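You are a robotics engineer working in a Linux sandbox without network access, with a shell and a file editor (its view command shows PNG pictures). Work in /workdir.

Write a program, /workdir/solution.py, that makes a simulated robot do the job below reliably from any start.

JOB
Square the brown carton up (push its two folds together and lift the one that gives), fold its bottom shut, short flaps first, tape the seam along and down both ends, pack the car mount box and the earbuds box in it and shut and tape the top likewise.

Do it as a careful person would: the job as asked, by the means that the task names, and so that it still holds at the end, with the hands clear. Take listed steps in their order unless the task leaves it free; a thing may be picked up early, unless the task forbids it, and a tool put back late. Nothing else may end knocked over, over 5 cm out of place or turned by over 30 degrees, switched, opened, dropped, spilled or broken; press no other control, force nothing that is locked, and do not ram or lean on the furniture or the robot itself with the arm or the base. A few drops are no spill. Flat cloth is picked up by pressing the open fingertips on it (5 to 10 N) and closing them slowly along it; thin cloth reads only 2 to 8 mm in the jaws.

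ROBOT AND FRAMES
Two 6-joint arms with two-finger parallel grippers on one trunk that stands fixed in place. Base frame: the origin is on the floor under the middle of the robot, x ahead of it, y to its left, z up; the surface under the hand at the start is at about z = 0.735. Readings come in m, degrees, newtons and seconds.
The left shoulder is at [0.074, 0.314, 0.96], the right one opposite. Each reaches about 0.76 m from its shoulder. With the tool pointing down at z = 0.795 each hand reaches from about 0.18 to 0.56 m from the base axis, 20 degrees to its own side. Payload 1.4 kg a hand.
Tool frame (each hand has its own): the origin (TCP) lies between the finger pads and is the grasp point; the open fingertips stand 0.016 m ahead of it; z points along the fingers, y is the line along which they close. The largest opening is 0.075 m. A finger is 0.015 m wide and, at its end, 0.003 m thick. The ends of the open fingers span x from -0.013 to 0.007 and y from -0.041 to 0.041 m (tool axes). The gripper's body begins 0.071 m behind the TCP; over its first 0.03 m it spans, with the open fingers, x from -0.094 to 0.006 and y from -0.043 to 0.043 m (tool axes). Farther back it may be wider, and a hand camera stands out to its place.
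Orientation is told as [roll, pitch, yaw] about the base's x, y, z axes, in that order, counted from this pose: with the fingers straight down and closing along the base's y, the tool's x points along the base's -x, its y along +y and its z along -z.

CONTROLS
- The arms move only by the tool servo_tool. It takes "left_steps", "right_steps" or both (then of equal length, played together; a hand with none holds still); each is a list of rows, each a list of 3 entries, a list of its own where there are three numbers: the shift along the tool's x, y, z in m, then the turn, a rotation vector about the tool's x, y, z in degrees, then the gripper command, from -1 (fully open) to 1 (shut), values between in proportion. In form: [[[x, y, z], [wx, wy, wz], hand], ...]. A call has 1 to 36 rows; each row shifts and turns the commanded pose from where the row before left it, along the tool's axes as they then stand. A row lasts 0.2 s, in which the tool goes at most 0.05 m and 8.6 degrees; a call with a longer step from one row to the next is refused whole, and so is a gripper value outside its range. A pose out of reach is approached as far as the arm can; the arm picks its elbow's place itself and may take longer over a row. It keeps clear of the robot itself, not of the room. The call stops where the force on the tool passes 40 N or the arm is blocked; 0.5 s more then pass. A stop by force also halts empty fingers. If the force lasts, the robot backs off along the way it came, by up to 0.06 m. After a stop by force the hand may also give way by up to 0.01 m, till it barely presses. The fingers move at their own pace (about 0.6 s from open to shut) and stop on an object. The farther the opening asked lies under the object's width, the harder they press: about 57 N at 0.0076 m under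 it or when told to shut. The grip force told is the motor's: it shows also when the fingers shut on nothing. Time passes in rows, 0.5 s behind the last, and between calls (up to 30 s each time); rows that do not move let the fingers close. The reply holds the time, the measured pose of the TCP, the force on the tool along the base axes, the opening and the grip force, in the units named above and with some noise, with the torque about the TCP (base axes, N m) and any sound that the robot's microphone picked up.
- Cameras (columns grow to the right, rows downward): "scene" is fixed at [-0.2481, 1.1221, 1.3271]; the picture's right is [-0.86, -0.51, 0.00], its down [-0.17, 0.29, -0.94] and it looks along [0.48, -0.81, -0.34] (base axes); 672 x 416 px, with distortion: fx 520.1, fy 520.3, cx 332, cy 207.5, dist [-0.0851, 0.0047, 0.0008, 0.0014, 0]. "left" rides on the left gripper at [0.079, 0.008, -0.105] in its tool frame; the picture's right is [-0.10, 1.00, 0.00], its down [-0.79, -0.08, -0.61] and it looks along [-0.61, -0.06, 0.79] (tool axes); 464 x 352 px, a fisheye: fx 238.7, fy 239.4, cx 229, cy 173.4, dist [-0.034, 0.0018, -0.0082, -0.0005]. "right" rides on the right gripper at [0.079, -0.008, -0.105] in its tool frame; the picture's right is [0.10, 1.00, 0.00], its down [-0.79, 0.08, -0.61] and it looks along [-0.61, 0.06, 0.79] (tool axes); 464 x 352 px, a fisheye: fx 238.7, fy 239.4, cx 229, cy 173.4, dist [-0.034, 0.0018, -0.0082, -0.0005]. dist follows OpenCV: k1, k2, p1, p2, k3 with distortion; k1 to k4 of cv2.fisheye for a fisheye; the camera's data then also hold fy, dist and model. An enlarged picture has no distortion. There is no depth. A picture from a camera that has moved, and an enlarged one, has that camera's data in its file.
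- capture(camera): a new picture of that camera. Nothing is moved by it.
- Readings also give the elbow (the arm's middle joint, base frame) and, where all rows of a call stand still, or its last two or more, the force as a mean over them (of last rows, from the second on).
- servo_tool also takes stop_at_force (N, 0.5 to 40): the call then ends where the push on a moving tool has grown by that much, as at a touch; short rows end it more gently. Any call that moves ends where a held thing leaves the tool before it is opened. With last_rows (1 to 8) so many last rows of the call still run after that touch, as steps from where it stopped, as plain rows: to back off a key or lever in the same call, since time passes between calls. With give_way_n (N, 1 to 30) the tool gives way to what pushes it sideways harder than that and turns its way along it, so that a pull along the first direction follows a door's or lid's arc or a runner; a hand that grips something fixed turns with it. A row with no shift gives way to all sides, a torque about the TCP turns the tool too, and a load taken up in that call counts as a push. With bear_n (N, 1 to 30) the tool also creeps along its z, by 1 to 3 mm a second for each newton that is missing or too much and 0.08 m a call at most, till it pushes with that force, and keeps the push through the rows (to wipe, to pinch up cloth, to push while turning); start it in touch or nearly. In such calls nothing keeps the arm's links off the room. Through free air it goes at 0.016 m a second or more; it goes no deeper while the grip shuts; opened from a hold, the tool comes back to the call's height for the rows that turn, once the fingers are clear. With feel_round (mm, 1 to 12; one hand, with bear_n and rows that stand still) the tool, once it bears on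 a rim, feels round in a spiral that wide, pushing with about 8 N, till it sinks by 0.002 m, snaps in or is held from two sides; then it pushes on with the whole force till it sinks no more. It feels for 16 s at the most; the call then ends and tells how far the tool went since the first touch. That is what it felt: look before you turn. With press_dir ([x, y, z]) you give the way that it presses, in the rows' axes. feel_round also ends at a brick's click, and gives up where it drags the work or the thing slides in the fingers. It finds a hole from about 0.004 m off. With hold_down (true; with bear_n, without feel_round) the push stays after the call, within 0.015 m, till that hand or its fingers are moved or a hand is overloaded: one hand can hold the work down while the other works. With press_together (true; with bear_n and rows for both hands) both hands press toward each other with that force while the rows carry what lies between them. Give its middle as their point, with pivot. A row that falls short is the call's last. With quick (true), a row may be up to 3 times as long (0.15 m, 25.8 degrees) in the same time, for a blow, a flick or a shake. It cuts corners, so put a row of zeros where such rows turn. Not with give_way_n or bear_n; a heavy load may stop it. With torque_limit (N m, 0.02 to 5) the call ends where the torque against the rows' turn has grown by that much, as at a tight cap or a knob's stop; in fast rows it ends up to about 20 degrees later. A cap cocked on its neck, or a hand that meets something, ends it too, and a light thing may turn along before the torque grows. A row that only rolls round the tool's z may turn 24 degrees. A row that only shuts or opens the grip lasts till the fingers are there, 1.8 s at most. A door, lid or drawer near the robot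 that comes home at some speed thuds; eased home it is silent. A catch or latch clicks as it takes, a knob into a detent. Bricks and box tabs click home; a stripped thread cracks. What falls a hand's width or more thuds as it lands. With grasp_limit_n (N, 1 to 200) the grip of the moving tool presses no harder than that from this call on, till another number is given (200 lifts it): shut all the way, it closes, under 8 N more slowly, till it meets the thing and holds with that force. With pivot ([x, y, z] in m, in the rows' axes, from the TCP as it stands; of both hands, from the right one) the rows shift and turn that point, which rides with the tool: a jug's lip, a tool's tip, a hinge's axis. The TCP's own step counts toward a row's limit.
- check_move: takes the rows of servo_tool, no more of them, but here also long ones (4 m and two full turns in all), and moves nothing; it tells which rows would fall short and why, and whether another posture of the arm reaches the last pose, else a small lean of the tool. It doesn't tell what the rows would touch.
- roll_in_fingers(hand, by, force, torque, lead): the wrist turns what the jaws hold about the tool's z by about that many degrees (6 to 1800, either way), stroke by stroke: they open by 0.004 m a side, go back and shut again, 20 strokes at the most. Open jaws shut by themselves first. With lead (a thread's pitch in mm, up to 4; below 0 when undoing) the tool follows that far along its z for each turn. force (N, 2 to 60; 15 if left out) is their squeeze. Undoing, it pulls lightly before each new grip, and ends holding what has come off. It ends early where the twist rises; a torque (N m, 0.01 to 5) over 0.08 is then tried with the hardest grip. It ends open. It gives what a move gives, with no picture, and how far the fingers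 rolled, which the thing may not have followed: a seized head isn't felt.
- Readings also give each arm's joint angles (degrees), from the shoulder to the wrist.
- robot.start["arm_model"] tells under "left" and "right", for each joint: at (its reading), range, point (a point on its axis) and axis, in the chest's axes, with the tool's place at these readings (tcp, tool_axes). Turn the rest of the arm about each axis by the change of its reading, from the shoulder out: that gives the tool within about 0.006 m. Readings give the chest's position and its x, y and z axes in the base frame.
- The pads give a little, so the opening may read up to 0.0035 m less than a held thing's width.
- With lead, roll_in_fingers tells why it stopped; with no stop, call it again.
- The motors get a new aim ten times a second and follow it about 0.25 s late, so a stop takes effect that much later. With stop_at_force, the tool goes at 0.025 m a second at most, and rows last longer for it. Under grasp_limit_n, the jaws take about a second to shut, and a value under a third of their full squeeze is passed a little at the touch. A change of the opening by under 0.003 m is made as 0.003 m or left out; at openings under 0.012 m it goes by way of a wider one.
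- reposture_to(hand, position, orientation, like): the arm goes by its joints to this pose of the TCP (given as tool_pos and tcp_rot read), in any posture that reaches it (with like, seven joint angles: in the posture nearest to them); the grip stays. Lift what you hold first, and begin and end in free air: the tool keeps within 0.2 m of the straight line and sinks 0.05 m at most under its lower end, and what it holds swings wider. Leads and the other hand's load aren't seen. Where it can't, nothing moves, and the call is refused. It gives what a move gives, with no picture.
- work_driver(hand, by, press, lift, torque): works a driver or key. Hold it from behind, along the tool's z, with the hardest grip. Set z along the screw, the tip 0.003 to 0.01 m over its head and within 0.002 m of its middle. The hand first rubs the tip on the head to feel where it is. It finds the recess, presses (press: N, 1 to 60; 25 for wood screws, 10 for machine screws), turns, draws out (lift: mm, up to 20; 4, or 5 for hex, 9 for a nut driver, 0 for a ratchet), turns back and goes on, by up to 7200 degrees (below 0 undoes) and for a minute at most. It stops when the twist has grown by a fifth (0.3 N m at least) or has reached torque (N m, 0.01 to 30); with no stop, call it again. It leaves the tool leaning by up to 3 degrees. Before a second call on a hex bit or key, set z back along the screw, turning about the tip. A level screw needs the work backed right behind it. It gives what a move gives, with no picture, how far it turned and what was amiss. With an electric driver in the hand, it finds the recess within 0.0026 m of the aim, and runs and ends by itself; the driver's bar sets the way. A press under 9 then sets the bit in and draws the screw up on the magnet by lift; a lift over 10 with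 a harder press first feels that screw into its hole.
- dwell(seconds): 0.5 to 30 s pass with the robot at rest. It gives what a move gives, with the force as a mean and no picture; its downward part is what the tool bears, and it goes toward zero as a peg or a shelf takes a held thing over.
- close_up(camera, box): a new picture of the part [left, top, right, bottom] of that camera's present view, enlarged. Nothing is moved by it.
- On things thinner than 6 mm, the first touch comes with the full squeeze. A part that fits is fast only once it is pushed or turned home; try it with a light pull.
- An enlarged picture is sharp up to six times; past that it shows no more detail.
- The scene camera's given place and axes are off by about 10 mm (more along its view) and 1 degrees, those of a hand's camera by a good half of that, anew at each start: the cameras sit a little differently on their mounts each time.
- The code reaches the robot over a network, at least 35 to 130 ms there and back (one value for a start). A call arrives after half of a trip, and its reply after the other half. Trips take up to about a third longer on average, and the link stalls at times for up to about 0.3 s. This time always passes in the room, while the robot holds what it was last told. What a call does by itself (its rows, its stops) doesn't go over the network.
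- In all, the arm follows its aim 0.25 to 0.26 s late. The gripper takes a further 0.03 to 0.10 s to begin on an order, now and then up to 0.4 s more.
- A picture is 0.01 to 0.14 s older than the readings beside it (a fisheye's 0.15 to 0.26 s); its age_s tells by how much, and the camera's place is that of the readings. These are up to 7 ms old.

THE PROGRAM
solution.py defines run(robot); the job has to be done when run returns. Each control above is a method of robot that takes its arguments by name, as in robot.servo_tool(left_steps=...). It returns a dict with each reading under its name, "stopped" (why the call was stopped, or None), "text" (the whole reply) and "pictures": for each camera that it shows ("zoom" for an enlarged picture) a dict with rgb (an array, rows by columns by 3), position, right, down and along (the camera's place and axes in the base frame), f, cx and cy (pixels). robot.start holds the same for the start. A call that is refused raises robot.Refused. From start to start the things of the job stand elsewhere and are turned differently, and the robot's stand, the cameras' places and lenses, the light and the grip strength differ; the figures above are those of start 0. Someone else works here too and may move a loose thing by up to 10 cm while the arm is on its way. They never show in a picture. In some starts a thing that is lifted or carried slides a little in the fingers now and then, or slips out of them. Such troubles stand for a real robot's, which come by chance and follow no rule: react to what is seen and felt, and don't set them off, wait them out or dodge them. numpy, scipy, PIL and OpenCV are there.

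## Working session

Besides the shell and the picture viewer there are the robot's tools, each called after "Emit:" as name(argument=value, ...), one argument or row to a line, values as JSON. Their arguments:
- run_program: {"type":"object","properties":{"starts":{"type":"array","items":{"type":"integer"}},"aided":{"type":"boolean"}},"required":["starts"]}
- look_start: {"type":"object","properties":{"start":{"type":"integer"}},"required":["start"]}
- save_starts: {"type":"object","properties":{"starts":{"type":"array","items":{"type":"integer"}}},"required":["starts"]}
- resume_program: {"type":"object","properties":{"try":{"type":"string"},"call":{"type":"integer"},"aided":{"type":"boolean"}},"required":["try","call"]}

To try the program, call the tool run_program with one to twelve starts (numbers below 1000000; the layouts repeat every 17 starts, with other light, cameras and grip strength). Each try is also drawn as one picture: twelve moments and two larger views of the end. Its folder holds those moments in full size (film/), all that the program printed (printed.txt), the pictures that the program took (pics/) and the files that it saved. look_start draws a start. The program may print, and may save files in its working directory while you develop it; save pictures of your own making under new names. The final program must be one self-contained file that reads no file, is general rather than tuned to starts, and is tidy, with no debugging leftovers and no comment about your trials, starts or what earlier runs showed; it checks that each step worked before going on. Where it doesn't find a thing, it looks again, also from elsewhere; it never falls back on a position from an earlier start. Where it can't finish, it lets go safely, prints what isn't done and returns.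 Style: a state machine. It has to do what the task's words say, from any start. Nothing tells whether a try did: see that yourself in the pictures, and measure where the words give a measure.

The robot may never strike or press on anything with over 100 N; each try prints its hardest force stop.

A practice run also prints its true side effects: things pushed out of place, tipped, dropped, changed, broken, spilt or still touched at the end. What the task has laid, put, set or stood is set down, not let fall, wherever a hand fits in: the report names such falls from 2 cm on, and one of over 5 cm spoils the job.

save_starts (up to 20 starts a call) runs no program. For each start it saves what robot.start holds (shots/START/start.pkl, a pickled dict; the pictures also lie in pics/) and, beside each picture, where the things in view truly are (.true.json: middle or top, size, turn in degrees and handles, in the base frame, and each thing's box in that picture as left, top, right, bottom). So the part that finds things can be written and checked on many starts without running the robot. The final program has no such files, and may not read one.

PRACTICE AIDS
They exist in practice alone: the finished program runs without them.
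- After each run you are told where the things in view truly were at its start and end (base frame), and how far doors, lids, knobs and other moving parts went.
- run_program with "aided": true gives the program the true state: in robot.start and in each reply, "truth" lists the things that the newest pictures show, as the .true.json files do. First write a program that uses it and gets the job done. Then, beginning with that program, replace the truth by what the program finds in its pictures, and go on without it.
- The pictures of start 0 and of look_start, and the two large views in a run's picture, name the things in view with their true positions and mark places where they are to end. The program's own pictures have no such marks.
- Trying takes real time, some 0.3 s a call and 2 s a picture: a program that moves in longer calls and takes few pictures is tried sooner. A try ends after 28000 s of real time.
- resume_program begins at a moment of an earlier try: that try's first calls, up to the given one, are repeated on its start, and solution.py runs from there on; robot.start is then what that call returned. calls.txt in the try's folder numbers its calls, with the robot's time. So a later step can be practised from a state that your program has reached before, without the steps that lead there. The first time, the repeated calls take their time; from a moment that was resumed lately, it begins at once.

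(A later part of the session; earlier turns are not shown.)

```bash
cd /workdir && python3 -c "
import json,pickle
for s in range(17):
    T={}
    for c in ['scene','left','right']:
        for t in json.load(open(f'shots/{s}/pics/000_{c}.true.json'))['things']:
            T[t['name']]=t
    d=pickle.load(open(f'shots/{s}/start.pkl','rb'))
    print('=== ',s,d['left_tool_pos'],d['right_tool_pos'],d['chest position'], d['pictures']['scene']['position'],d['pictures']['scene']['along'])
    for n,t in T.items():
        if 'lead' in n or 'plug' in n: continue
        print('  ',n,{k:v for k,v in t.items() if k not in('name','box','moves','tilt')})
"; python3 -c "
import numpy,scipy,cv2,PIL;print(numpy.__version__,scipy.__version__,cv2.__version__,PIL.__version__)
import matplotlib"; python3 -c "import mujoco"; which gcc g++ cc
```

```text
===  0 [0.2773, 0.5748, 0.9569] [0.2887, -0.4207, 0.9529] [-0.0001, -0.0002, 0.9601] [-0.2481  1.1221  1.3271] [ 0.4834 -0.8076 -0.3378]
   brown carton {'centre': [0.435, -0.01, 0.743], 'size': [0.22, 0.101, 0.004], 'yaw': -90.0, 'foot_top_z': [0.741, 0.744]}
   car mount box {'centre': [0.335, 0.272, 0.765], 'size': [0.055, 0.105, 0.048], 'yaw': -138.0, 'foot_top_z': [0.741, 0.789]}
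   brown carton inside {'top': [0.39, -0.01, 0.819], 'size': [0.208, 0.138], 'yaw': -90.0}
   earbuds box {'centre': [0.555, 0.281, 0.757], 'size': [0.054, 0.075, 0.032], 'yaw': 176.0, 'foot_top_z': [0.741, 0.773]}
   red tape gun {'centre': [0.479, -0.436, 0.77], 'size': [0.307, 0.125, 0.058], 'yaw': 10.0, 'foot_top_z': [0.741, 0.799], 'handles': [[0.39, -0.47, 0.77]]}
   brown carton right bottom flap {'centre': [0.35, -0.196, 0.745], 'handles': [[0.32, -0.172, 0.745]], 'axis': [0.0, 1.0, -0.03], 'pivot': [0.388, -0.195, 0.745], 'now': -0.0, 'shut_open': [90.0, 0.0]}
   brown carton back bottom flap {'centre': [0.346, -0.16, 0.752], 'handles': [[0.316, -0.196, 0.752]], 'axis': [0.0, -1.0, 0.0], 'pivot': [0.384, -0.16, 0.752], 'now': 0.0, 'shut_open': [90.0, 0.0]}
   brown carton back wall {'centre': [0.435, -0.16, 0.752], 'axis': [-1.0, 0.0, 0.0], 'pivot': [0.435, -0.27, 0.75], 'now': 178.0, 'shut_open': [90.0, 0.0]}
   brown carton back top flap {'centre': [0.524, -0.16, 0.752], 'handles': [[0.553, -0.16, 0.752]], 'axis': [0.0, 1.0, 0.0], 'pivot': [0.485, -0.16, 0.752], 'now': 0.0, 'shut_open': [90.0, 0.0]}
===  1 [0.2584, 0.4696, 1.0234] [0.2511, -0.1045, 1.0179] [0.0001, 0.0, 0.9601] [-0.1053  0.734   1.1304] [ 0.5869 -0.7716 -0.2452]
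   brown carton {'centre': [0.494, -0.053, 0.743], 'size': [0.22, 0.101, 0.004], 'yaw': -80.0, 'foot_top_z': [0.741, 0.744]}
   car mount box {'centre': [0.368, 0.131, 0.765], 'size': [0.055, 0.105, 0.048], 'yaw': 159.0, 'foot_top_z': [0.741, 0.789]}
   brown carton inside {'top': [0.45, -0.06, 0.819], 'size': [0.208, 0.138], 'yaw': -80.0}
   earbuds box {'centre': [0.564, 0.208, 0.757], 'size': [0.054, 0.075, 0.032], 'yaw': -107.0, 'foot_top_z': [0.741, 0.773]}
   brown carton front bottom flap {'centre': [0.407, -0.068, 0.743], 'handles': [[0.372, -0.038, 0.743]], 'axis': [-0.17, 0.99, 0.0], 'pivot': [0.445, -0.061, 0.743], 'now': 0.0, 'shut_open': [90.0, 0.0]}
   brown carton left bottom flap {'centre': [0.405, -0.032, 0.749], 'handles': [[0.379, -0.061, 0.75]], 'axis': [0.17, -0.99, 0.03], 'pivot': [0.442, -0.026, 0.749], 'now': 0.0, 'shut_open': [90.0, 0.0]}
   brown carton back bottom flap {'centre': [0.432, -0.216, 0.752], 'handles': [[0.409, -0.256, 0.752]], 'axis': [0.17, -0.99, 0.0], 'pivot': [0.47, -0.209, 0.752], 'now': 0.0, 'shut_open': [90.0, 0.0]}
   brown carton left wall {'centre': [0.489, -0.018, 0.749], 'axis': [-0.99, -0.17, 0.0], 'pivot': [0.501, -0.092, 0.75], 'now': 2.0, 'shut_open': [90.0, 0.0]}
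   brown carton back wall {'centre': [0.52, -0.201, 0.752], 'axis': [-0.99, -0.17, 0.0], 'pivot': [0.538, -0.309, 0.75], 'now': 178.0, 'shut_open': [90.0, 0.0]}
   packing board {'centre': [0.543, -0.145, 0.738], 'size': [0.98, 0.46, 0.006], 'yaw': -90.0, 'foot_top_z': [0.735, 0.741]}
   brown carton left top flap {'centre': [0.572, -0.004, 0.749], 'handles': [[0.602, 0.001, 0.749]], 'axis': [-0.17, 0.99, -0.03], 'pivot': [0.535, -0.01, 0.749], 'now': 0.0, 'shut_open': [90.0, 0.0]}
   brown carton front top flap {'centre': [0.582, -0.038, 0.743], 'handles': [[0.611, -0.033, 0.743]], 'axis': [0.17, -0.99, 0.0], 'pivot': [0.544, -0.044, 0.743], 'now': 0.0, 'shut_open': [90.0, 0.0]}
   brown carton back top flap {'centre': [0.607, -0.186, 0.752], 'handles': [[0.637, -0.181, 0.752]], 'axis': [-0.17, 0.99, 0.0], 'pivot': [0.57, -0.192, 0.752], 'now': 0.0, 'shut_open': [90.0, 0.0]}
===  2 [0.3733, 0.2838, 0.9549] [0.2632, -0.0696, 0.9847] [-0.0, -0.0, 0.9601] [0.2122 1.1132 1.384 ] [ 0.2263 -0.8734 -0.4312]
   brown carton {'centre': [0.44, -0.005, 0.743], 'size': [0.22, 0.101, 0.004], 'yaw': -91.0, 'foot_top_z': [0.741, 0.744]}
   car mount box {'centre': [0.344, 0.224, 0.765], 'size': [0.055, 0.105, 0.048], 'yaw': 51.0, 'foot_top_z': [0.741, 0.789]}
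   brown carton inside {'top': [0.395, -0.004, 0.819], 'size': [0.208, 0.138], 'yaw': -91.0}
   earbuds box {'centre': [0.566, 0.289, 0.757], 'size': [0.054, 0.075, 0.032], 'yaw': 146.0, 'foot_top_z': [0.741, 0.773]}
   brown carton back bottom flap {'centre': [0.349, -0.153, 0.752], 'handles': [[0.319, -0.189, 0.752]], 'axis': [-0.01, -1.0, 0.0], 'pivot': [0.387, -0.154, 0.752], 'now': 0.0, 'shut_open': [90.0, 0.0]}
   brown carton front bottom flap {'centre': [0.351, -0.003, 0.743], 'handles': [[0.322, 0.033, 0.743]], 'axis': [0.01, 1.0, 0.0], 'pivot': [0.389, -0.004, 0.743], 'now': 0.0, 'shut_open': [90.0, 0.0]}
   brown carton left bottom flap {'centre': [0.355, 0.032, 0.749], 'handles': [[0.325, 0.008, 0.75]], 'axis': [-0.01, -1.0, 0.03], 'pivot': [0.393, 0.031, 0.749], 'now': 0.0, 'shut_open': [90.0, 0.0]}
   brown carton back wall {'centre': [0.438, -0.155, 0.752], 'axis': [-1.0, 0.01, 0.0], 'pivot': [0.436, -0.265, 0.75], 'now': 178.0, 'shut_open': [90.0, 0.0]}
   brown carton left wall {'centre': [0.44, 0.03, 0.749], 'axis': [-1.0, 0.01, 0.0], 'pivot': [0.439, -0.045, 0.75], 'now': 2.0, 'shut_open': [90.0, 0.0]}
   packing board {'centre': [0.489, -0.08, 0.738], 'size': [0.98, 0.46, 0.006], 'yaw': -91.0, 'foot_top_z': [0.735, 0.741]}
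   brown carton back top flap {'centre': [0.527, -0.156, 0.752], 'handles': [[0.556, -0.156, 0.752]], 'axis': [0.01, 1.0, 0.0], 'pivot': [0.488, -0.155, 0.752], 'now': 0.0, 'shut_open': [90.0, 0.0]}
   brown carton left top flap {'centre': [0.525, 0.029, 0.749], 'handles': [[0.555, 0.029, 0.749]], 'axis': [0.01, 1.0, -0.03], 'pivot': [0.487, 0.03, 0.749], 'now': 0.0, 'shut_open': [90.0, 0.0]}
   brown carton front top flap {'centre': [0.529, -0.006, 0.743], 'handles': [[0.558, -0.006, 0.743]], 'axis': [-0.01, -1.0, 0.0], 'pivot': [0.49, -0.005, 0.743], 'now': 0.0, 'shut_open': [90.0, 0.0]}
===  3 [0.2895, 0.4211, 0.9537] [0.322, -0.2289, 0.9548] [0.0002, -0.0001, 0.9599] [0.1277 0.2741 1.7353] [ 0.2312 -0.3991 -0.8873]
   brown carton {'centre': [0.328, -0.148, 0.743], 'size': [0.22, 0.101, 0.004], 'yaw': -90.0, 'foot_top_z': [0.741, 0.744]}
   car mount box {'centre': [0.257, 0.044, 0.765], 'size': [0.055, 0.105, 0.048], 'yaw': -131.0, 'foot_top_z': [0.741, 0.789]}
   brown carton inside {'top': [0.284, -0.148, 0.819], 'size': [0.208, 0.138], 'yaw': -90.0}
   earbuds box {'centre': [0.46, 0.151, 0.757], 'size': [0.054, 0.075, 0.032], 'yaw': 121.0, 'foot_top_z': [0.741, 0.773]}
   brown carton back wall {'centre': [0.329, -0.298, 0.752], 'axis': [-1.0, 0.0, 0.0], 'pivot': [0.329, -0.408, 0.75], 'now': 178.0, 'shut_open': [90.0, 0.0]}
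   packing board {'centre': [0.378, -0.223, 0.738], 'size': [0.98, 0.46, 0.006], 'yaw': -90.0, 'foot_top_z': [0.735, 0.741]}
   brown carton back bottom flap {'centre': [0.24, -0.298, 0.752], 'handles': [[0.21, -0.333, 0.752]], 'axis': [0.0, -1.0, 0.0], 'pivot': [0.278, -0.298, 0.752], 'now': 0.0, 'shut_open': [90.0, 0.0]}
   brown carton back top flap {'centre': [0.417, -0.297, 0.752], 'handles': [[0.447, -0.297, 0.752]], 'axis': [0.0, 1.0, 0.0], 'pivot': [0.379, -0.297, 0.752], 'now': 0.0, 'shut_open': [90.0, 0.0]}
   brown carton left wall {'centre': [0.328, -0.113, 0.749], 'axis': [-1.0, 0.0, 0.0], 'pivot': [0.328, -0.188, 0.75], 'now': 2.0, 'shut_open': [90.0, 0.0]}
   brown carton front bottom flap {'centre': [0.24, -0.148, 0.743], 'handles': [[0.21, -0.112, 0.743]], 'axis': [0.0, 1.0, 0.0], 'pivot': [0.278, -0.148, 0.743], 'now': 0.0, 'shut_open': [90.0, 0.0]}
   brown carton front top flap {'centre': [0.417, -0.148, 0.743], 'handles': [[0.447, -0.148, 0.743]], 'axis': [0.0, -1.0, 0.0], 'pivot': [0.379, -0.148, 0.743], 'now': 0.0, 'shut_open': [90.0, 0.0]}
   brown carton left bottom flap {'centre': [0.243, -0.113, 0.749], 'handles': [[0.214, -0.137, 0.75]], 'axis': [0.0, -1.0, 0.03], 'pivot': [0.282, -0.113, 0.749], 'now': 0.0, 'shut_open': [90.0, 0.0]}
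   brown carton left top flap {'centre': [0.413, -0.112, 0.749], 'handles': [[0.443, -0.112, 0.749]], 'axis': [0.0, 1.0, -0.03], 'pivot': [0.375, -0.112, 0.749], 'now': 0.0, 'shut_open': [90.0, 0.0]}
===  4 [0.3208, 0.1035, 0.9838] [0.3138, -0.2394, 1.0209] [0.0002, 0.0001, 0.96] [-0.0524  1.405   1.3514] [ 0.2448 -0.9229 -0.2972]
   brown carton {'centre': [0.335, -0.168, 0.743], 'size': [0.22, 0.101, 0.004], 'yaw': -101.0, 'foot_top_z': [0.741, 0.744]}
   car mount box {'centre': [0.334, 0.076, 0.765], 'size': [0.055, 0.105, 0.048], 'yaw': -123.0, 'foot_top_z': [0.741, 0.789]}
   brown carton inside {'top': [0.291, -0.16, 0.819], 'size': [0.208, 0.138], 'yaw': -101.0}
   earbuds box {'centre': [0.406, 0.219, 0.757], 'size': [0.054, 0.075, 0.032], 'yaw': 39.0, 'foot_top_z': [0.741, 0.773]}
   brown carton back wall {'centre': [0.307, -0.316, 0.752], 'axis': [-0.98, 0.18, 0.0], 'pivot': [0.287, -0.424, 0.75], 'now': 178.0, 'shut_open': [90.0, 0.0]}
   brown carton back bottom flap {'centre': [0.22, -0.299, 0.752], 'handles': [[0.184, -0.329, 0.752]], 'axis': [-0.18, -0.98, 0.0], 'pivot': [0.257, -0.306, 0.752], 'now': 0.0, 'shut_open': [90.0, 0.0]}
   brown carton left wall {'centre': [0.341, -0.134, 0.749], 'axis': [-0.98, 0.18, 0.0], 'pivot': [0.327, -0.207, 0.75], 'now': 2.0, 'shut_open': [90.0, 0.0]}
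   brown carton back top flap {'centre': [0.394, -0.332, 0.752], 'handles': [[0.424, -0.337, 0.752]], 'axis': [0.18, 0.98, 0.0], 'pivot': [0.357, -0.325, 0.752], 'now': 0.0, 'shut_open': [90.0, 0.0]}
   brown carton front bottom flap {'centre': [0.247, -0.152, 0.743], 'handles': [[0.225, -0.111, 0.743]], 'axis': [0.18, 0.98, 0.0], 'pivot': [0.285, -0.159, 0.743], 'now': 0.0, 'shut_open': [90.0, 0.0]}
   packing board {'centre': [0.393, -0.18, 0.738], 'size': [0.98, 0.46, 0.006], 'yaw': -89.0, 'foot_top_z': [0.735, 0.741]}
   brown carton left bottom flap {'centre': [0.258, -0.118, 0.749], 'handles': [[0.224, -0.136, 0.75]], 'axis': [-0.18, -0.98, 0.03], 'pivot': [0.295, -0.125, 0.749], 'now': 0.0, 'shut_open': [90.0, 0.0]}
   brown carton front top flap {'centre': [0.422, -0.185, 0.743], 'handles': [[0.451, -0.19, 0.743]], 'axis': [-0.18, -0.98, 0.0], 'pivot': [0.384, -0.178, 0.743], 'now': 0.0, 'shut_open': [90.0, 0.0]}
   brown carton left top flap {'centre': [0.425, -0.149, 0.749], 'handles': [[0.454, -0.155, 0.749]], 'axis': [0.18, 0.98, -0.03], 'pivot': [0.387, -0.142, 0.749], 'now': 0.0, 'shut_open': [90.0, 0.0]}
   red tape gun {'centre': [0.391, -0.531, 0.77], 'size': [0.307, 0.125, 0.058], 'yaw': 11.0, 'foot_top_z': [0.741, 0.799], 'handles': [[0.303, -0.565, 0.77]]}
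===  5 [0.2919, 0.4124, 0.9533] [0.3296, -0.2926, 0.9921] [-0.0002, -0.0, 0.9601] [-0.1972 -0.5799  1.1872] [ 0.7205  0.591  -0.3627]
   brown carton {'centre': [0.491, -0.187, 0.743], 'size': [0.22, 0.101, 0.004], 'yaw': -61.0, 'foot_top_z': [0.741, 0.744]}
   car mount box {'centre': [0.366, 0.139, 0.765], 'size': [0.055, 0.105, 0.048], 'yaw': -159.0, 'foot_top_z': [0.741, 0.789]}
   brown carton inside {'top': [0.453, -0.209, 0.819], 'size': [0.208, 0.138], 'yaw': -61.0}
   earbuds box {'centre': [0.404, 0.02, 0.757], 'size': [0.054, 0.075, 0.032], 'yaw': 107.0, 'foot_top_z': [0.741, 0.773]}
   brown carton left bottom flap {'centre': [0.4, -0.198, 0.749], 'handles': [[0.386, -0.234, 0.75]], 'axis': [0.49, -0.87, 0.03], 'pivot': [0.433, -0.179, 0.749], 'now': 0.0, 'shut_open': [90.0, 0.0]}
   brown carton front bottom flap {'centre': [0.414, -0.231, 0.743], 'handles': [[0.371, -0.214, 0.743]], 'axis': [-0.49, 0.87, 0.0], 'pivot': [0.447, -0.212, 0.743], 'now': 0.0, 'shut_open': [90.0, 0.0]}
   brown carton back bottom flap {'centre': [0.488, -0.361, 0.752], 'handles': [[0.479, -0.407, 0.752]], 'axis': [0.49, -0.87, 0.0], 'pivot': [0.521, -0.342, 0.752], 'now': 0.0, 'shut_open': [90.0, 0.0]}
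   brown carton left wall {'centre': [0.474, -0.156, 0.749], 'axis': [-0.87, -0.49, 0.0], 'pivot': [0.511, -0.222, 0.75], 'now': 2.0, 'shut_open': [90.0, 0.0]}
   brown carton right bottom flap {'centre': [0.508, -0.39, 0.745], 'handles': [[0.471, -0.383, 0.745]], 'axis': [-0.49, 0.87, -0.03], 'pivot': [0.542, -0.371, 0.745], 'now': -0.0, 'shut_open': [90.0, 0.0]}
   packing board {'centre': [0.536, -0.216, 0.738], 'size': [0.98, 0.46, 0.006], 'yaw': -91.0, 'foot_top_z': [0.735, 0.741]}
   brown carton back wall {'centre': [0.565, -0.317, 0.752], 'axis': [-0.87, -0.49, 0.0], 'pivot': [0.619, -0.413, 0.75], 'now': 178.0, 'shut_open': [90.0, 0.0]}
   brown carton left top flap {'centre': [0.548, -0.115, 0.749], 'handles': [[0.574, -0.1, 0.749]], 'axis': [-0.49, 0.87, -0.03], 'pivot': [0.515, -0.133, 0.749], 'now': 0.0, 'shut_open': [90.0, 0.0]}
   brown carton front top flap {'centre': [0.569, -0.143, 0.743], 'handles': [[0.595, -0.129, 0.743]], 'axis': [0.49, -0.87, 0.0], 'pivot': [0.536, -0.162, 0.743], 'now': 0.0, 'shut_open': [90.0, 0.0]}
   brown carton back top flap {'centre': [0.642, -0.274, 0.752], 'handles': [[0.668, -0.259, 0.752]], 'axis': [-0.49, 0.87, 0.0], 'pivot': [0.609, -0.293, 0.752], 'now': 0.0, 'shut_open': [90.0, 0.0]}
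   red tape gun {'centre': [0.525, -0.566, 0.77], 'size': [0.307, 0.125, 0.058], 'yaw': 9.0, 'foot_top_z': [0.741, 0.799], 'handles': [[0.435, -0.598, 0.77]]}
===  6 [0.3495, 0.1886, 0.9563] [0.3019, -0.1419, 1.0204] [0.0, 0.0, 0.96] [-0.0341  0.6764  1.081 ] [ 0.5323 -0.8154 -0.2275]
   brown carton {'centre': [0.494, -0.051, 0.743], 'size': [0.22, 0.101, 0.004], 'yaw': -91.0, 'foot_top_z': [0.741, 0.744]}
   car mount box {'centre': [0.302, 0.129, 0.765], 'size': [0.055, 0.105, 0.048], 'yaw': 174.0, 'foot_top_z': [0.741, 0.789]}
   brown carton inside {'top': [0.45, -0.05, 0.819], 'size': [0.208, 0.138], 'yaw': -91.0}
   earbuds box {'centre': [0.431, 0.185, 0.757], 'size': [0.054, 0.075, 0.032], 'yaw': 5.0, 'foot_top_z': [0.741, 0.773]}
   brown carton back bottom flap {'centre': [0.402, -0.199, 0.752], 'handles': [[0.372, -0.234, 0.752]], 'axis': [-0.02, -1.0, 0.0], 'pivot': [0.44, -0.2, 0.752], 'now': 0.0, 'shut_open': [90.0, 0.0]}
   brown carton left bottom flap {'centre': [0.41, -0.014, 0.749], 'handles': [[0.38, -0.038, 0.75]], 'axis': [-0.02, -1.0, 0.03], 'pivot': [0.448, -0.015, 0.749], 'now': 0.0, 'shut_open': [90.0, 0.0]}
   brown carton front bottom flap {'centre': [0.405, -0.049, 0.743], 'handles': [[0.376, -0.013, 0.743]], 'axis': [0.02, 1.0, 0.0], 'pivot': [0.444, -0.05, 0.743], 'now': 0.0, 'shut_open': [90.0, 0.0]}
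   brown carton right bottom flap {'centre': [0.405, -0.235, 0.745], 'handles': [[0.376, -0.21, 0.745]], 'axis': [0.02, 1.0, -0.03], 'pivot': [0.444, -0.235, 0.745], 'now': -0.0, 'shut_open': [90.0, 0.0]}
   brown carton left wall {'centre': [0.495, -0.016, 0.749], 'axis': [-1.0, 0.02, 0.0], 'pivot': [0.493, -0.091, 0.75], 'now': 2.0, 'shut_open': [90.0, 0.0]}
< truncated lines 94-142 >
..._z': [0.735, 0.741]}
   brown carton left top flap {'centre': [0.302, -0.098, 0.749], 'handles': [[0.308, -0.068, 0.749]], 'axis': [-0.98, 0.19, -0.03], 'pivot': [0.295, -0.135, 0.749], 'now': 0.0, 'shut_open': [90.0, 0.0]}
   brown carton back bottom flap {'centre': [0.451, -0.303, 0.752], 'handles': [[0.481, -0.339, 0.752]], 'axis': [0.98, -0.19, 0.0], 'pivot': [0.458, -0.266, 0.752], 'now': 0.0, 'shut_open': [90.0, 0.0]}
   brown carton front top flap {'centre': [0.337, -0.1, 0.743], 'handles': [[0.343, -0.071, 0.743]], 'axis': [0.98, -0.19, 0.0], 'pivot': [0.33, -0.138, 0.743], 'now': 0.0, 'shut_open': [90.0, 0.0]}
   brown carton back wall {'centre': [0.468, -0.216, 0.752], 'axis': [-0.19, -0.98, 0.0], 'pivot': [0.576, -0.237, 0.75], 'now': 178.0, 'shut_open': [90.0, 0.0]}
   brown carton back top flap {'centre': [0.485, -0.129, 0.752], 'handles': [[0.49, -0.099, 0.752]], 'axis': [-0.98, 0.19, 0.0], 'pivot': [0.477, -0.166, 0.752], 'now': 0.0, 'shut_open': [90.0, 0.0]}
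   brown carton right top flap {'centre': [0.518, -0.139, 0.745], 'handles': [[0.524, -0.11, 0.745]], 'axis': [0.98, -0.19, 0.03], 'pivot': [0.511, -0.177, 0.745], 'now': -0.0, 'shut_open': [90.0, 0.0]}
===  11 [0.2319, 0.4964, 1.0207] [0.3251, -0.0824, 0.9568] [0.0002, 0.0001, 0.96] [0.2751 0.2361 1.834 ] [ 0.1368 -0.2241 -0.9649]
   brown carton {'centre': [0.402, 0.007, 0.743], 'size': [0.22, 0.101, 0.004], 'yaw': -86.0, 'foot_top_z': [0.741, 0.744]}
   car mount box {'centre': [0.302, 0.176, 0.765], 'size': [0.055, 0.105, 0.048], 'yaw': -105.0, 'foot_top_z': [0.741, 0.789]}
   brown carton inside {'top': [0.357, 0.003, 0.819], 'size': [0.208, 0.138], 'yaw': -86.0}
   earbuds box {'centre': [0.517, 0.202, 0.757], 'size': [0.054, 0.075, 0.032], 'yaw': -61.0, 'foot_top_z': [0.741, 0.773]}
   brown carton back bottom flap {'centre': [0.324, -0.149, 0.752], 'handles': [[0.297, -0.187, 0.752]], 'axis': [0.07, -1.0, 0.0], 'pivot': [0.362, -0.146, 0.752], 'now': 0.0, 'shut_open': [90.0, 0.0]}
   brown carton front bottom flap {'centre': [0.313, 0.0, 0.743], 'handles': [[0.281, 0.034, 0.743]], 'axis': [-0.07, 1.0, 0.0], 'pivot': [0.351, 0.003, 0.743], 'now': 0.0, 'shut_open': [90.0, 0.0]}
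   brown carton back wall {'centre': [0.413, -0.143, 0.752], 'axis': [-1.0, -0.07, 0.0], 'pivot': [0.421, -0.252, 0.75], 'now': 178.0, 'shut_open': [90.0, 0.0]}
   brown carton left bottom flap {'centre': [0.315, 0.036, 0.749], 'handles': [[0.287, 0.009, 0.75]], 'axis': [0.07, -1.0, 0.03], 'pivot': [0.353, 0.038, 0.749], 'now': 0.0, 'shut_open': [90.0, 0.0]}
   packing board {'centre': [0.435, -0.145, 0.738], 'size': [0.98, 0.46, 0.006], 'yaw': -90.0, 'foot_top_z': [0.735, 0.741]}
   brown carton left wall {'centre': [0.399, 0.042, 0.749], 'axis': [-1.0, -0.07, 0.0], 'pivot': [0.405, -0.033, 0.75], 'now': 2.0, 'shut_open': [90.0, 0.0]}
   brown carton back top flap {'centre': [0.502, -0.136, 0.752], 'handles': [[0.531, -0.134, 0.752]], 'axis': [-0.07, 1.0, 0.0], 'pivot': [0.463, -0.139, 0.752], 'now': 0.0, 'shut_open': [90.0, 0.0]}
   brown carton front top flap {'centre': [0.491, 0.013, 0.743], 'handles': [[0.52, 0.015, 0.743]], 'axis': [0.07, -1.0, 0.0], 'pivot': [0.452, 0.01, 0.743], 'now': 0.0, 'shut_open': [90.0, 0.0]}
   brown carton left top flap {'centre': [0.484, 0.048, 0.749], 'handles': [[0.514, 0.05, 0.749]], 'axis': [-0.07, 1.0, -0.03], 'pivot': [0.446, 0.045, 0.749], 'now': 0.0, 'shut_open': [90.0, 0.0]}
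===  12 [0.314, 0.3476, 0.9526] [0.2678, -0.3223, 0.9551] [0.0, 0.0002, 0.9598] [-0.1442  0.5455  1.9851] [ 0.3865 -0.4733 -0.7915]
   brown carton {'centre': [0.327, -0.257, 0.743], 'size': [0.22, 0.101, 0.004], 'yaw': -14.0, 'foot_top_z': [0.741, 0.744]}
   car mount box {'centre': [0.261, 0.039, 0.765], 'size': [0.055, 0.105, 0.048], 'yaw': 18.0, 'foot_top_z': [0.741, 0.789]}
   brown carton inside {'top': [0.316, -0.3, 0.819], 'size': [0.208, 0.138], 'yaw': -14.0}
   earbuds box {'centre': [0.416, -0.012, 0.757], 'size': [0.054, 0.075, 0.032], 'yaw': -47.0, 'foot_top_z': [0.741, 0.773]}
   brown carton left bottom flap {'centre': [0.272, -0.331, 0.749], 'handles': [[0.288, -0.366, 0.75]], 'axis': [0.97, -0.24, 0.03], 'pivot': [0.281, -0.294, 0.749], 'now': 0.0, 'shut_open': [90.0, 0.0]}
   brown carton front bottom flap {'centre': [0.305, -0.343, 0.743], 'handles': [[0.263, -0.363, 0.743]], 'axis': [-0.97, 0.24, 0.0], 'pivot': [0.314, -0.306, 0.743], 'now': 0.0, 'shut_open': [90.0, 0.0]}
   brown carton left wall {'centre': [0.293, -0.249, 0.749], 'axis': [-0.24, -0.97, 0.0], 'pivot': [0.365, -0.267, 0.75], 'now': 2.0, 'shut_open': [90.0, 0.0]}
   packing board {'centre': [0.387, -0.32, 0.738], 'size': [0.98, 0.46, 0.006], 'yaw': -89.0, 'foot_top_z': [0.735, 0.741]}
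   brown carton left top flap {'centre': [0.313, -0.166, 0.749], 'handles': [[0.32, -0.137, 0.749]], 'axis': [-0.97, 0.24, -0.03], 'pivot': [0.304, -0.203, 0.749], 'now': 0.0, 'shut_open': [90.0, 0.0]}
   brown carton front top flap {'centre': [0.348, -0.171, 0.743], 'handles': [[0.355, -0.142, 0.743]], 'axis': [0.97, -0.24, 0.0], 'pivot': [0.339, -0.208, 0.743], 'now': 0.0, 'shut_open': [90.0, 0.0]}
   brown carton back bottom flap {'centre': [0.451, -0.38, 0.752], 'handles': [[0.478, -0.417, 0.752]], 'axis': [0.97, -0.24, 0.0], 'pivot': [0.46, -0.343, 0.752], 'now': 0.0, 'shut_open': [90.0, 0.0]}
   brown carton back wall {'centre': [0.472, -0.293, 0.752], 'axis': [-0.24, -0.97, 0.0], 'pivot': [0.579, -0.32, 0.75], 'now': 178.0, 'shut_open': [90.0, 0.0]}
   brown carton back top flap {'centre': [0.494, -0.207, 0.752], 'handles': [[0.501, -0.178, 0.752]], 'axis': [-0.97, 0.24, 0.0], 'pivot': [0.484, -0.244, 0.752], 'now': 0.0, 'shut_open': [90.0, 0.0]}
===  13 [0.2842, 0.4272, 1.0] [0.3255, -0.2241, 0.9552] [-0.0002, 0.0001, 0.9602] [-0.1186 -0.6278  1.2766] [ 0.6162  0.6148 -0.4922]
   brown carton {'centre': [0.487, -0.161, 0.743], 'size': [0.22, 0.101, 0.004], 'yaw': -89.0, 'foot_top_z': [0.741, 0.744]}
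   car mount box {'centre': [0.374, 0.132, 0.765], 'size': [0.055, 0.105, 0.048], 'yaw': -52.0, 'foot_top_z': [0.741, 0.789]}
   brown carton inside {'top': [0.443, -0.162, 0.819], 'size': [0.208, 0.138], 'yaw': -89.0}
   earbuds box {'centre': [0.58, 0.041, 0.757], 'size': [0.054, 0.075, 0.032], 'yaw': -157.0, 'foot_top_z': [0.741, 0.773]}
   brown carton back bottom flap {'centre': [0.4, -0.312, 0.752], 'handles': [[0.371, -0.348, 0.752]], 'axis': [0.01, -1.0, 0.0], 'pivot': [0.438, -0.312, 0.752], 'now': 0.0, 'shut_open': [90.0, 0.0]}
   brown carton front bottom flap {'centre': [0.399, -0.162, 0.743], 'handles': [[0.368, -0.127, 0.743]], 'axis': [-0.01, 1.0, 0.0], 'pivot': [0.437, -0.162, 0.743], 'now': 0.0, 'shut_open': [90.0, 0.0]}
   brown carton left bottom flap {'centre': [0.402, -0.127, 0.749], 'handles': [[0.373, -0.151, 0.75]], 'axis': [0.01, -1.0, 0.03], 'pivot': [0.44, -0.127, 0.749], 'now': 0.0, 'shut_open': [90.0, 0.0]}
   brown carton right bottom flap {'centre': [0.404, -0.347, 0.745], 'handles': [[0.374, -0.323, 0.745]], 'axis': [-0.01, 1.0, -0.03], 'pivot': [0.443, -0.347, 0.745], 'now': -0.0, 'shut_open': [90.0, 0.0]}
   brown carton back wall {'centre': [0.489, -0.311, 0.752], 'axis': [-1.0, -0.01, 0.0], 'pivot': [0.49, -0.421, 0.75], 'now': 178.0, 'shut_open': [90.0, 0.0]}
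   brown carton left wall {'centre': [0.487, -0.126, 0.749], 'axis': [-1.0, -0.01, 0.0], 'pivot': [0.488, -0.201, 0.75], 'now': 2.0, 'shut_open': [90.0, 0.0]}
   brown carton right wall {'centre': [0.489, -0.346, 0.745], 'axis': [-1.0, -0.01, 0.0], 'pivot': [0.489, -0.271, 0.744], 'now': 2.0, 'shut_open': [90.0, 0.0]}
   packing board {'centre': [0.538, -0.236, 0.738], 'size': [0.98, 0.46, 0.006], 'yaw': -89.0, 'foot_top_z': [0.735, 0.741]}
   brown carton back top flap {'centre': [0.578, -0.31, 0.752], 'handles': [[0.608, -0.31, 0.752]], 'axis': [-0.01, 1.0, 0.0], 'pivot': [0.54, -0.311, 0.752], 'now': 0.0, 'shut_open': [90.0, 0.0]}
   brown carton front top flap {'centre': [0.576, -0.16, 0.743], 'handles': [[0.606, -0.16, 0.743]], 'axis': [0.01, -1.0, 0.0], 'pivot': [0.538, -0.161, 0.743], 'now': 0.0, 'shut_open': [90.0, 0.0]}
   brown carton left top flap {'centre': [0.572, -0.125, 0.749], 'handles': [[0.602, -0.125, 0.749]], 'axis': [-0.01, 1.0, -0.03], 'pivot': [0.534, -0.126, 0.749], 'now': 0.0, 'shut_open': [90.0, 0.0]}
   brown carton right top flap {'centre': [0.574, -0.345, 0.745], 'handles': [[0.604, -0.345, 0.745]], 'axis': [0.01, -1.0, 0.03], 'pivot': [0.536, -0.346, 0.745], 'now': -0.0, 'shut_open': [90.0, 0.0]}
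===  14 [0.2773, 0.4417, 0.9781] [0.2984, -0.1403, 0.9567] [0.0002, 0.0001, 0.9601] [0.2544 0.1862 1.8212] [ 0.1451 -0.2807 -0.9488]
   brown carton {'centre': [0.368, -0.108, 0.743], 'size': [0.22, 0.101, 0.004], 'yaw': -85.0, 'foot_top_z': [0.741, 0.744]}
   car mount box {'centre': [0.334, 0.151, 0.765], 'size': [0.055, 0.105, 0.048], 'yaw': -102.0, 'foot_top_z': [0.741, 0.789]}
   brown carton inside {'top': [0.323, -0.111, 0.819], 'size': [0.208, 0.138], 'yaw': -85.0}
   earbuds box {'centre': [0.473, 0.083, 0.757], 'size': [0.054, 0.075, 0.032], 'yaw': 105.0, 'foot_top_z': [0.741, 0.773]}
   brown carton left bottom flap {'centre': [0.28, -0.08, 0.749], 'handles': [[0.252, -0.106, 0.75]], 'axis': [0.08, -1.0, 0.03], 'pivot': [0.318, -0.077, 0.749], 'now': 0.0, 'shut_open': [90.0, 0.0]}
   brown carton front bottom flap {'centre': [0.279, -0.115, 0.743], 'handles': [[0.247, -0.082, 0.743]], 'axis': [-0.08, 1.0, 0.0], 'pivot': [0.317, -0.112, 0.743], 'now': 0.0, 'shut_open': [90.0, 0.0]}
   brown carton left wall {'centre': [0.365, -0.073, 0.749], 'axis': [-1.0, -0.08, 0.0], 'pivot': [0.371, -0.147, 0.75], 'now': 2.0, 'shut_open': [90.0, 0.0]}
   brown carton back bottom flap {'centre': [0.292, -0.265, 0.752], 'handles': [[0.265, -0.303, 0.752]], 'axis': [0.08, -1.0, 0.0], 'pivot': [0.33, -0.261, 0.752], 'now': 0.0, 'shut_open': [90.0, 0.0]}
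   brown carton back wall {'centre': [0.38, -0.257, 0.752], 'axis': [-1.0, -0.08, 0.0], 'pivot': [0.39, -0.367, 0.75], 'now': 178.0, 'shut_open': [90.0, 0.0]}
   brown carton left top flap {'centre': [0.449, -0.066, 0.749], 'handles': [[0.479, -0.063, 0.749]], 'axis': [-0.08, 1.0, -0.03], 'pivot': [0.411, -0.069, 0.749], 'now': 0.0, 'shut_open': [90.0, 0.0]}
   brown carton front top flap {'centre': [0.456, -0.1, 0.743], 'handles': [[0.486, -0.098, 0.743]], 'axis': [0.08, -1.0, 0.0], 'pivot': [0.418, -0.103, 0.743], 'now': 0.0, 'shut_open': [90.0, 0.0]}
   packing board {'centre': [0.435, -0.246, 0.738], 'size': [0.98, 0.46, 0.006], 'yaw': -91.0, 'foot_top_z': [0.735, 0.741]}
   brown carton back top flap {'centre': [0.469, -0.25, 0.752], 'handles': [[0.499, -0.247, 0.752]], 'axis': [-0.08, 1.0, 0.0], 'pivot': [0.431, -0.253, 0.752], 'now': 0.0, 'shut_open': [90.0, 0.0]}
===  15 [0.2948, 0.4048, 0.9529] [0.3461, -0.2525, 0.9569] [-0.0001, -0.0001, 0.96] [0.3483 0.0315 1.8102] [ 0.0879 -0.0964 -0.9915]
   brown carton {'centre': [0.418, -0.184, 0.743], 'size': [0.22, 0.101, 0.004], 'yaw': -80.0, 'foot_top_z': [0.741, 0.744]}
   car mount box {'centre': [0.355, 0.022, 0.765], 'size': [0.055, 0.105, 0.048], 'yaw': 37.0, 'foot_top_z': [0.741, 0.789]}
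   brown carton inside {'top': [0.374, -0.191, 0.819], 'size': [0.208, 0.138], 'yaw': -80.0}
   earbuds box {'centre': [0.466, 0.079, 0.757], 'size': [0.054, 0.075, 0.032], 'yaw': 21.0, 'foot_top_z': [0.741, 0.773]}
   brown carton front bottom flap {'centre': [0.331, -0.199, 0.743], 'handles': [[0.296, -0.168, 0.743]], 'axis': [-0.17, 0.99, 0.0], 'pivot': [0.369, -0.192, 0.743], 'now': 0.0, 'shut_open': [90.0, 0.0]}
   brown carton left bottom flap {'centre': [0.329, -0.163, 0.749], 'handles': [[0.304, -0.192, 0.75]], 'axis': [0.17, -0.99, 0.03], 'pivot': [0.367, -0.157, 0.749], 'now': 0.0, 'shut_open': [90.0, 0.0]}
   brown carton back bottom flap {'centre': [0.356, -0.347, 0.752], 'handles': [[0.332, -0.387, 0.752]], 'axis': [0.17, -0.99, 0.0], 'pivot': [0.393, -0.34, 0.752], 'now': 0.0, 'shut_open': [90.0, 0.0]}
   brown carton left wall {'centre': [0.413, -0.149, 0.749], 'axis': [-0.99, -0.17, 0.0], 'pivot': [0.425, -0.223, 0.75], 'now': 2.0, 'shut_open': [90.0, 0.0]}
   packing board {'centre': [0.445, -0.228, 0.738], 'size': [0.98, 0.46, 0.006], 'yaw': -90.0, 'foot_top_z': [0.735, 0.741]}
   brown carton back wall {'centre': [0.443, -0.332, 0.752], 'axis': [-0.99, -0.17, 0.0], 'pivot': [0.461, -0.44, 0.75], 'now': 178.0, 'shut_open': [90.0, 0.0]}
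   brown carton front top flap {'centre': [0.506, -0.169, 0.743], 'handles': [[0.535, -0.164, 0.743]], 'axis': [0.17, -0.99, 0.0], 'pivot': [0.468, -0.176, 0.743], 'now': 0.0, 'shut_open': [90.0, 0.0]}
   brown carton left top flap {'centre': [0.496, -0.135, 0.749], 'handles': [[0.526, -0.13, 0.749]], 'axis': [-0.17, 0.99, -0.03], 'pivot': [0.459, -0.142, 0.749], 'now': 0.0, 'shut_open': [90.0, 0.0]}
   brown carton back top flap {'centre': [0.531, -0.317, 0.752], 'handles': [[0.56, -0.312, 0.752]], 'axis': [-0.17, 0.99, 0.0], 'pivot': [0.493, -0.323, 0.752], 'now': 0.0, 'shut_open': [90.0, 0.0]}
===  16 [0.2592, 0.4713, 0.9888] [0.2676, -0.4557, 0.9956] [-0.0, 0.0, 0.9599] [0.2642 0.9111 1.0651] [ 0.1727 -0.9624 -0.2098]
   brown carton {'centre': [0.378, -0.056, 0.743], 'size': [0.22, 0.101, 0.004], 'yaw': -30.0, 'foot_top_z': [0.741, 0.744]}
   car mount box {'centre': [0.293, 0.186, 0.765], 'size': [0.055, 0.105, 0.048], 'yaw': 4.0, 'foot_top_z': [0.741, 0.789]}
   brown carton inside {'top': [0.356, -0.095, 0.819], 'size': [0.208, 0.138], 'yaw': -30.0}
   earbuds box {'centre': [0.478, 0.186, 0.757], 'size': [0.054, 0.075, 0.032], 'yaw': -22.0, 'foot_top_z': [0.741, 0.773]}
   red tape gun {'centre': [0.42, -0.529, 0.77], 'size': [0.307, 0.125, 0.058], 'yaw': 10.0, 'foot_top_z': [0.741, 0.799], 'handles': [[0.331, -0.563, 0.77]]}
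   brown carton back bottom flap {'centre': [0.464, -0.208, 0.752], 'handles': [[0.481, -0.251, 0.752]], 'axis': [0.87, -0.49, 0.0], 'pivot': [0.483, -0.174, 0.752], 'now': 0.0, 'shut_open': [90.0, 0.0]}
   packing board {'centre': [0.425, -0.178, 0.738], 'size': [0.98, 0.46, 0.006], 'yaw': -90.0, 'foot_top_z': [0.735, 0.741]}
   brown carton right bottom flap {'centre': [0.497, -0.222, 0.745], 'handles': [[0.461, -0.236, 0.745]], 'axis': [-0.87, 0.49, -0.03], 'pivot': [0.516, -0.188, 0.745], 'now': -0.0, 'shut_open': [90.0, 0.0]}
   brown carton front bottom flap {'centre': [0.334, -0.134, 0.743], 'handles': [[0.288, -0.142, 0.743]], 'axis': [-0.87, 0.49, 0.0], 'pivot': [0.353, -0.101, 0.743], 'now': 0.0, 'shut_open': [90.0, 0.0]}
   brown carton left bottom flap {'centre': [0.305, -0.113, 0.749], 'handles': [[0.311, -0.151, 0.75]], 'axis': [0.87, -0.49, 0.03], 'pivot': [0.324, -0.08, 0.749], 'now': 0.0, 'shut_open': [90.0, 0.0]}
2.3.5 1.16.1 4.12.0 12.3.0Traceback (most recent call last):
  File "<string>", line 3, in <module>
    import matplotlib
ModuleNotFoundError: No module named 'matplotlib'
which: no gcc in (/usr/local/sbin:/usr/local/bin:/usr/sbin:/usr/bin:/sbin:/bin)
which: no g++ in (/usr/local/sbin:/usr/local/bin:/usr/sbin:/usr/bin:/sbin:/bin)
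which: no cc in (/usr/local/sbin:/usr/local/bin:/usr/sbin:/usr/bin:/sbin:/bin)
```

```bash
cd /workdir && mkdir -p v && python3 -c "
import cv2,numpy as np
ims=[cv2.imread(f'shots/{s}/pics/000_scene.png') for s in range(17)]
for k in range(2):
    sub=ims[k*9:(k+1)*9]
    while len(sub)<9: sub.append(np.zeros_like(ims[0]))
    cv2.imwrite(f'v/scenes{k}.png',np.vstack([np.hstack(sub[i*3:i*3+3]) for i in range(3)]))
"
```

```text
(no output)
```

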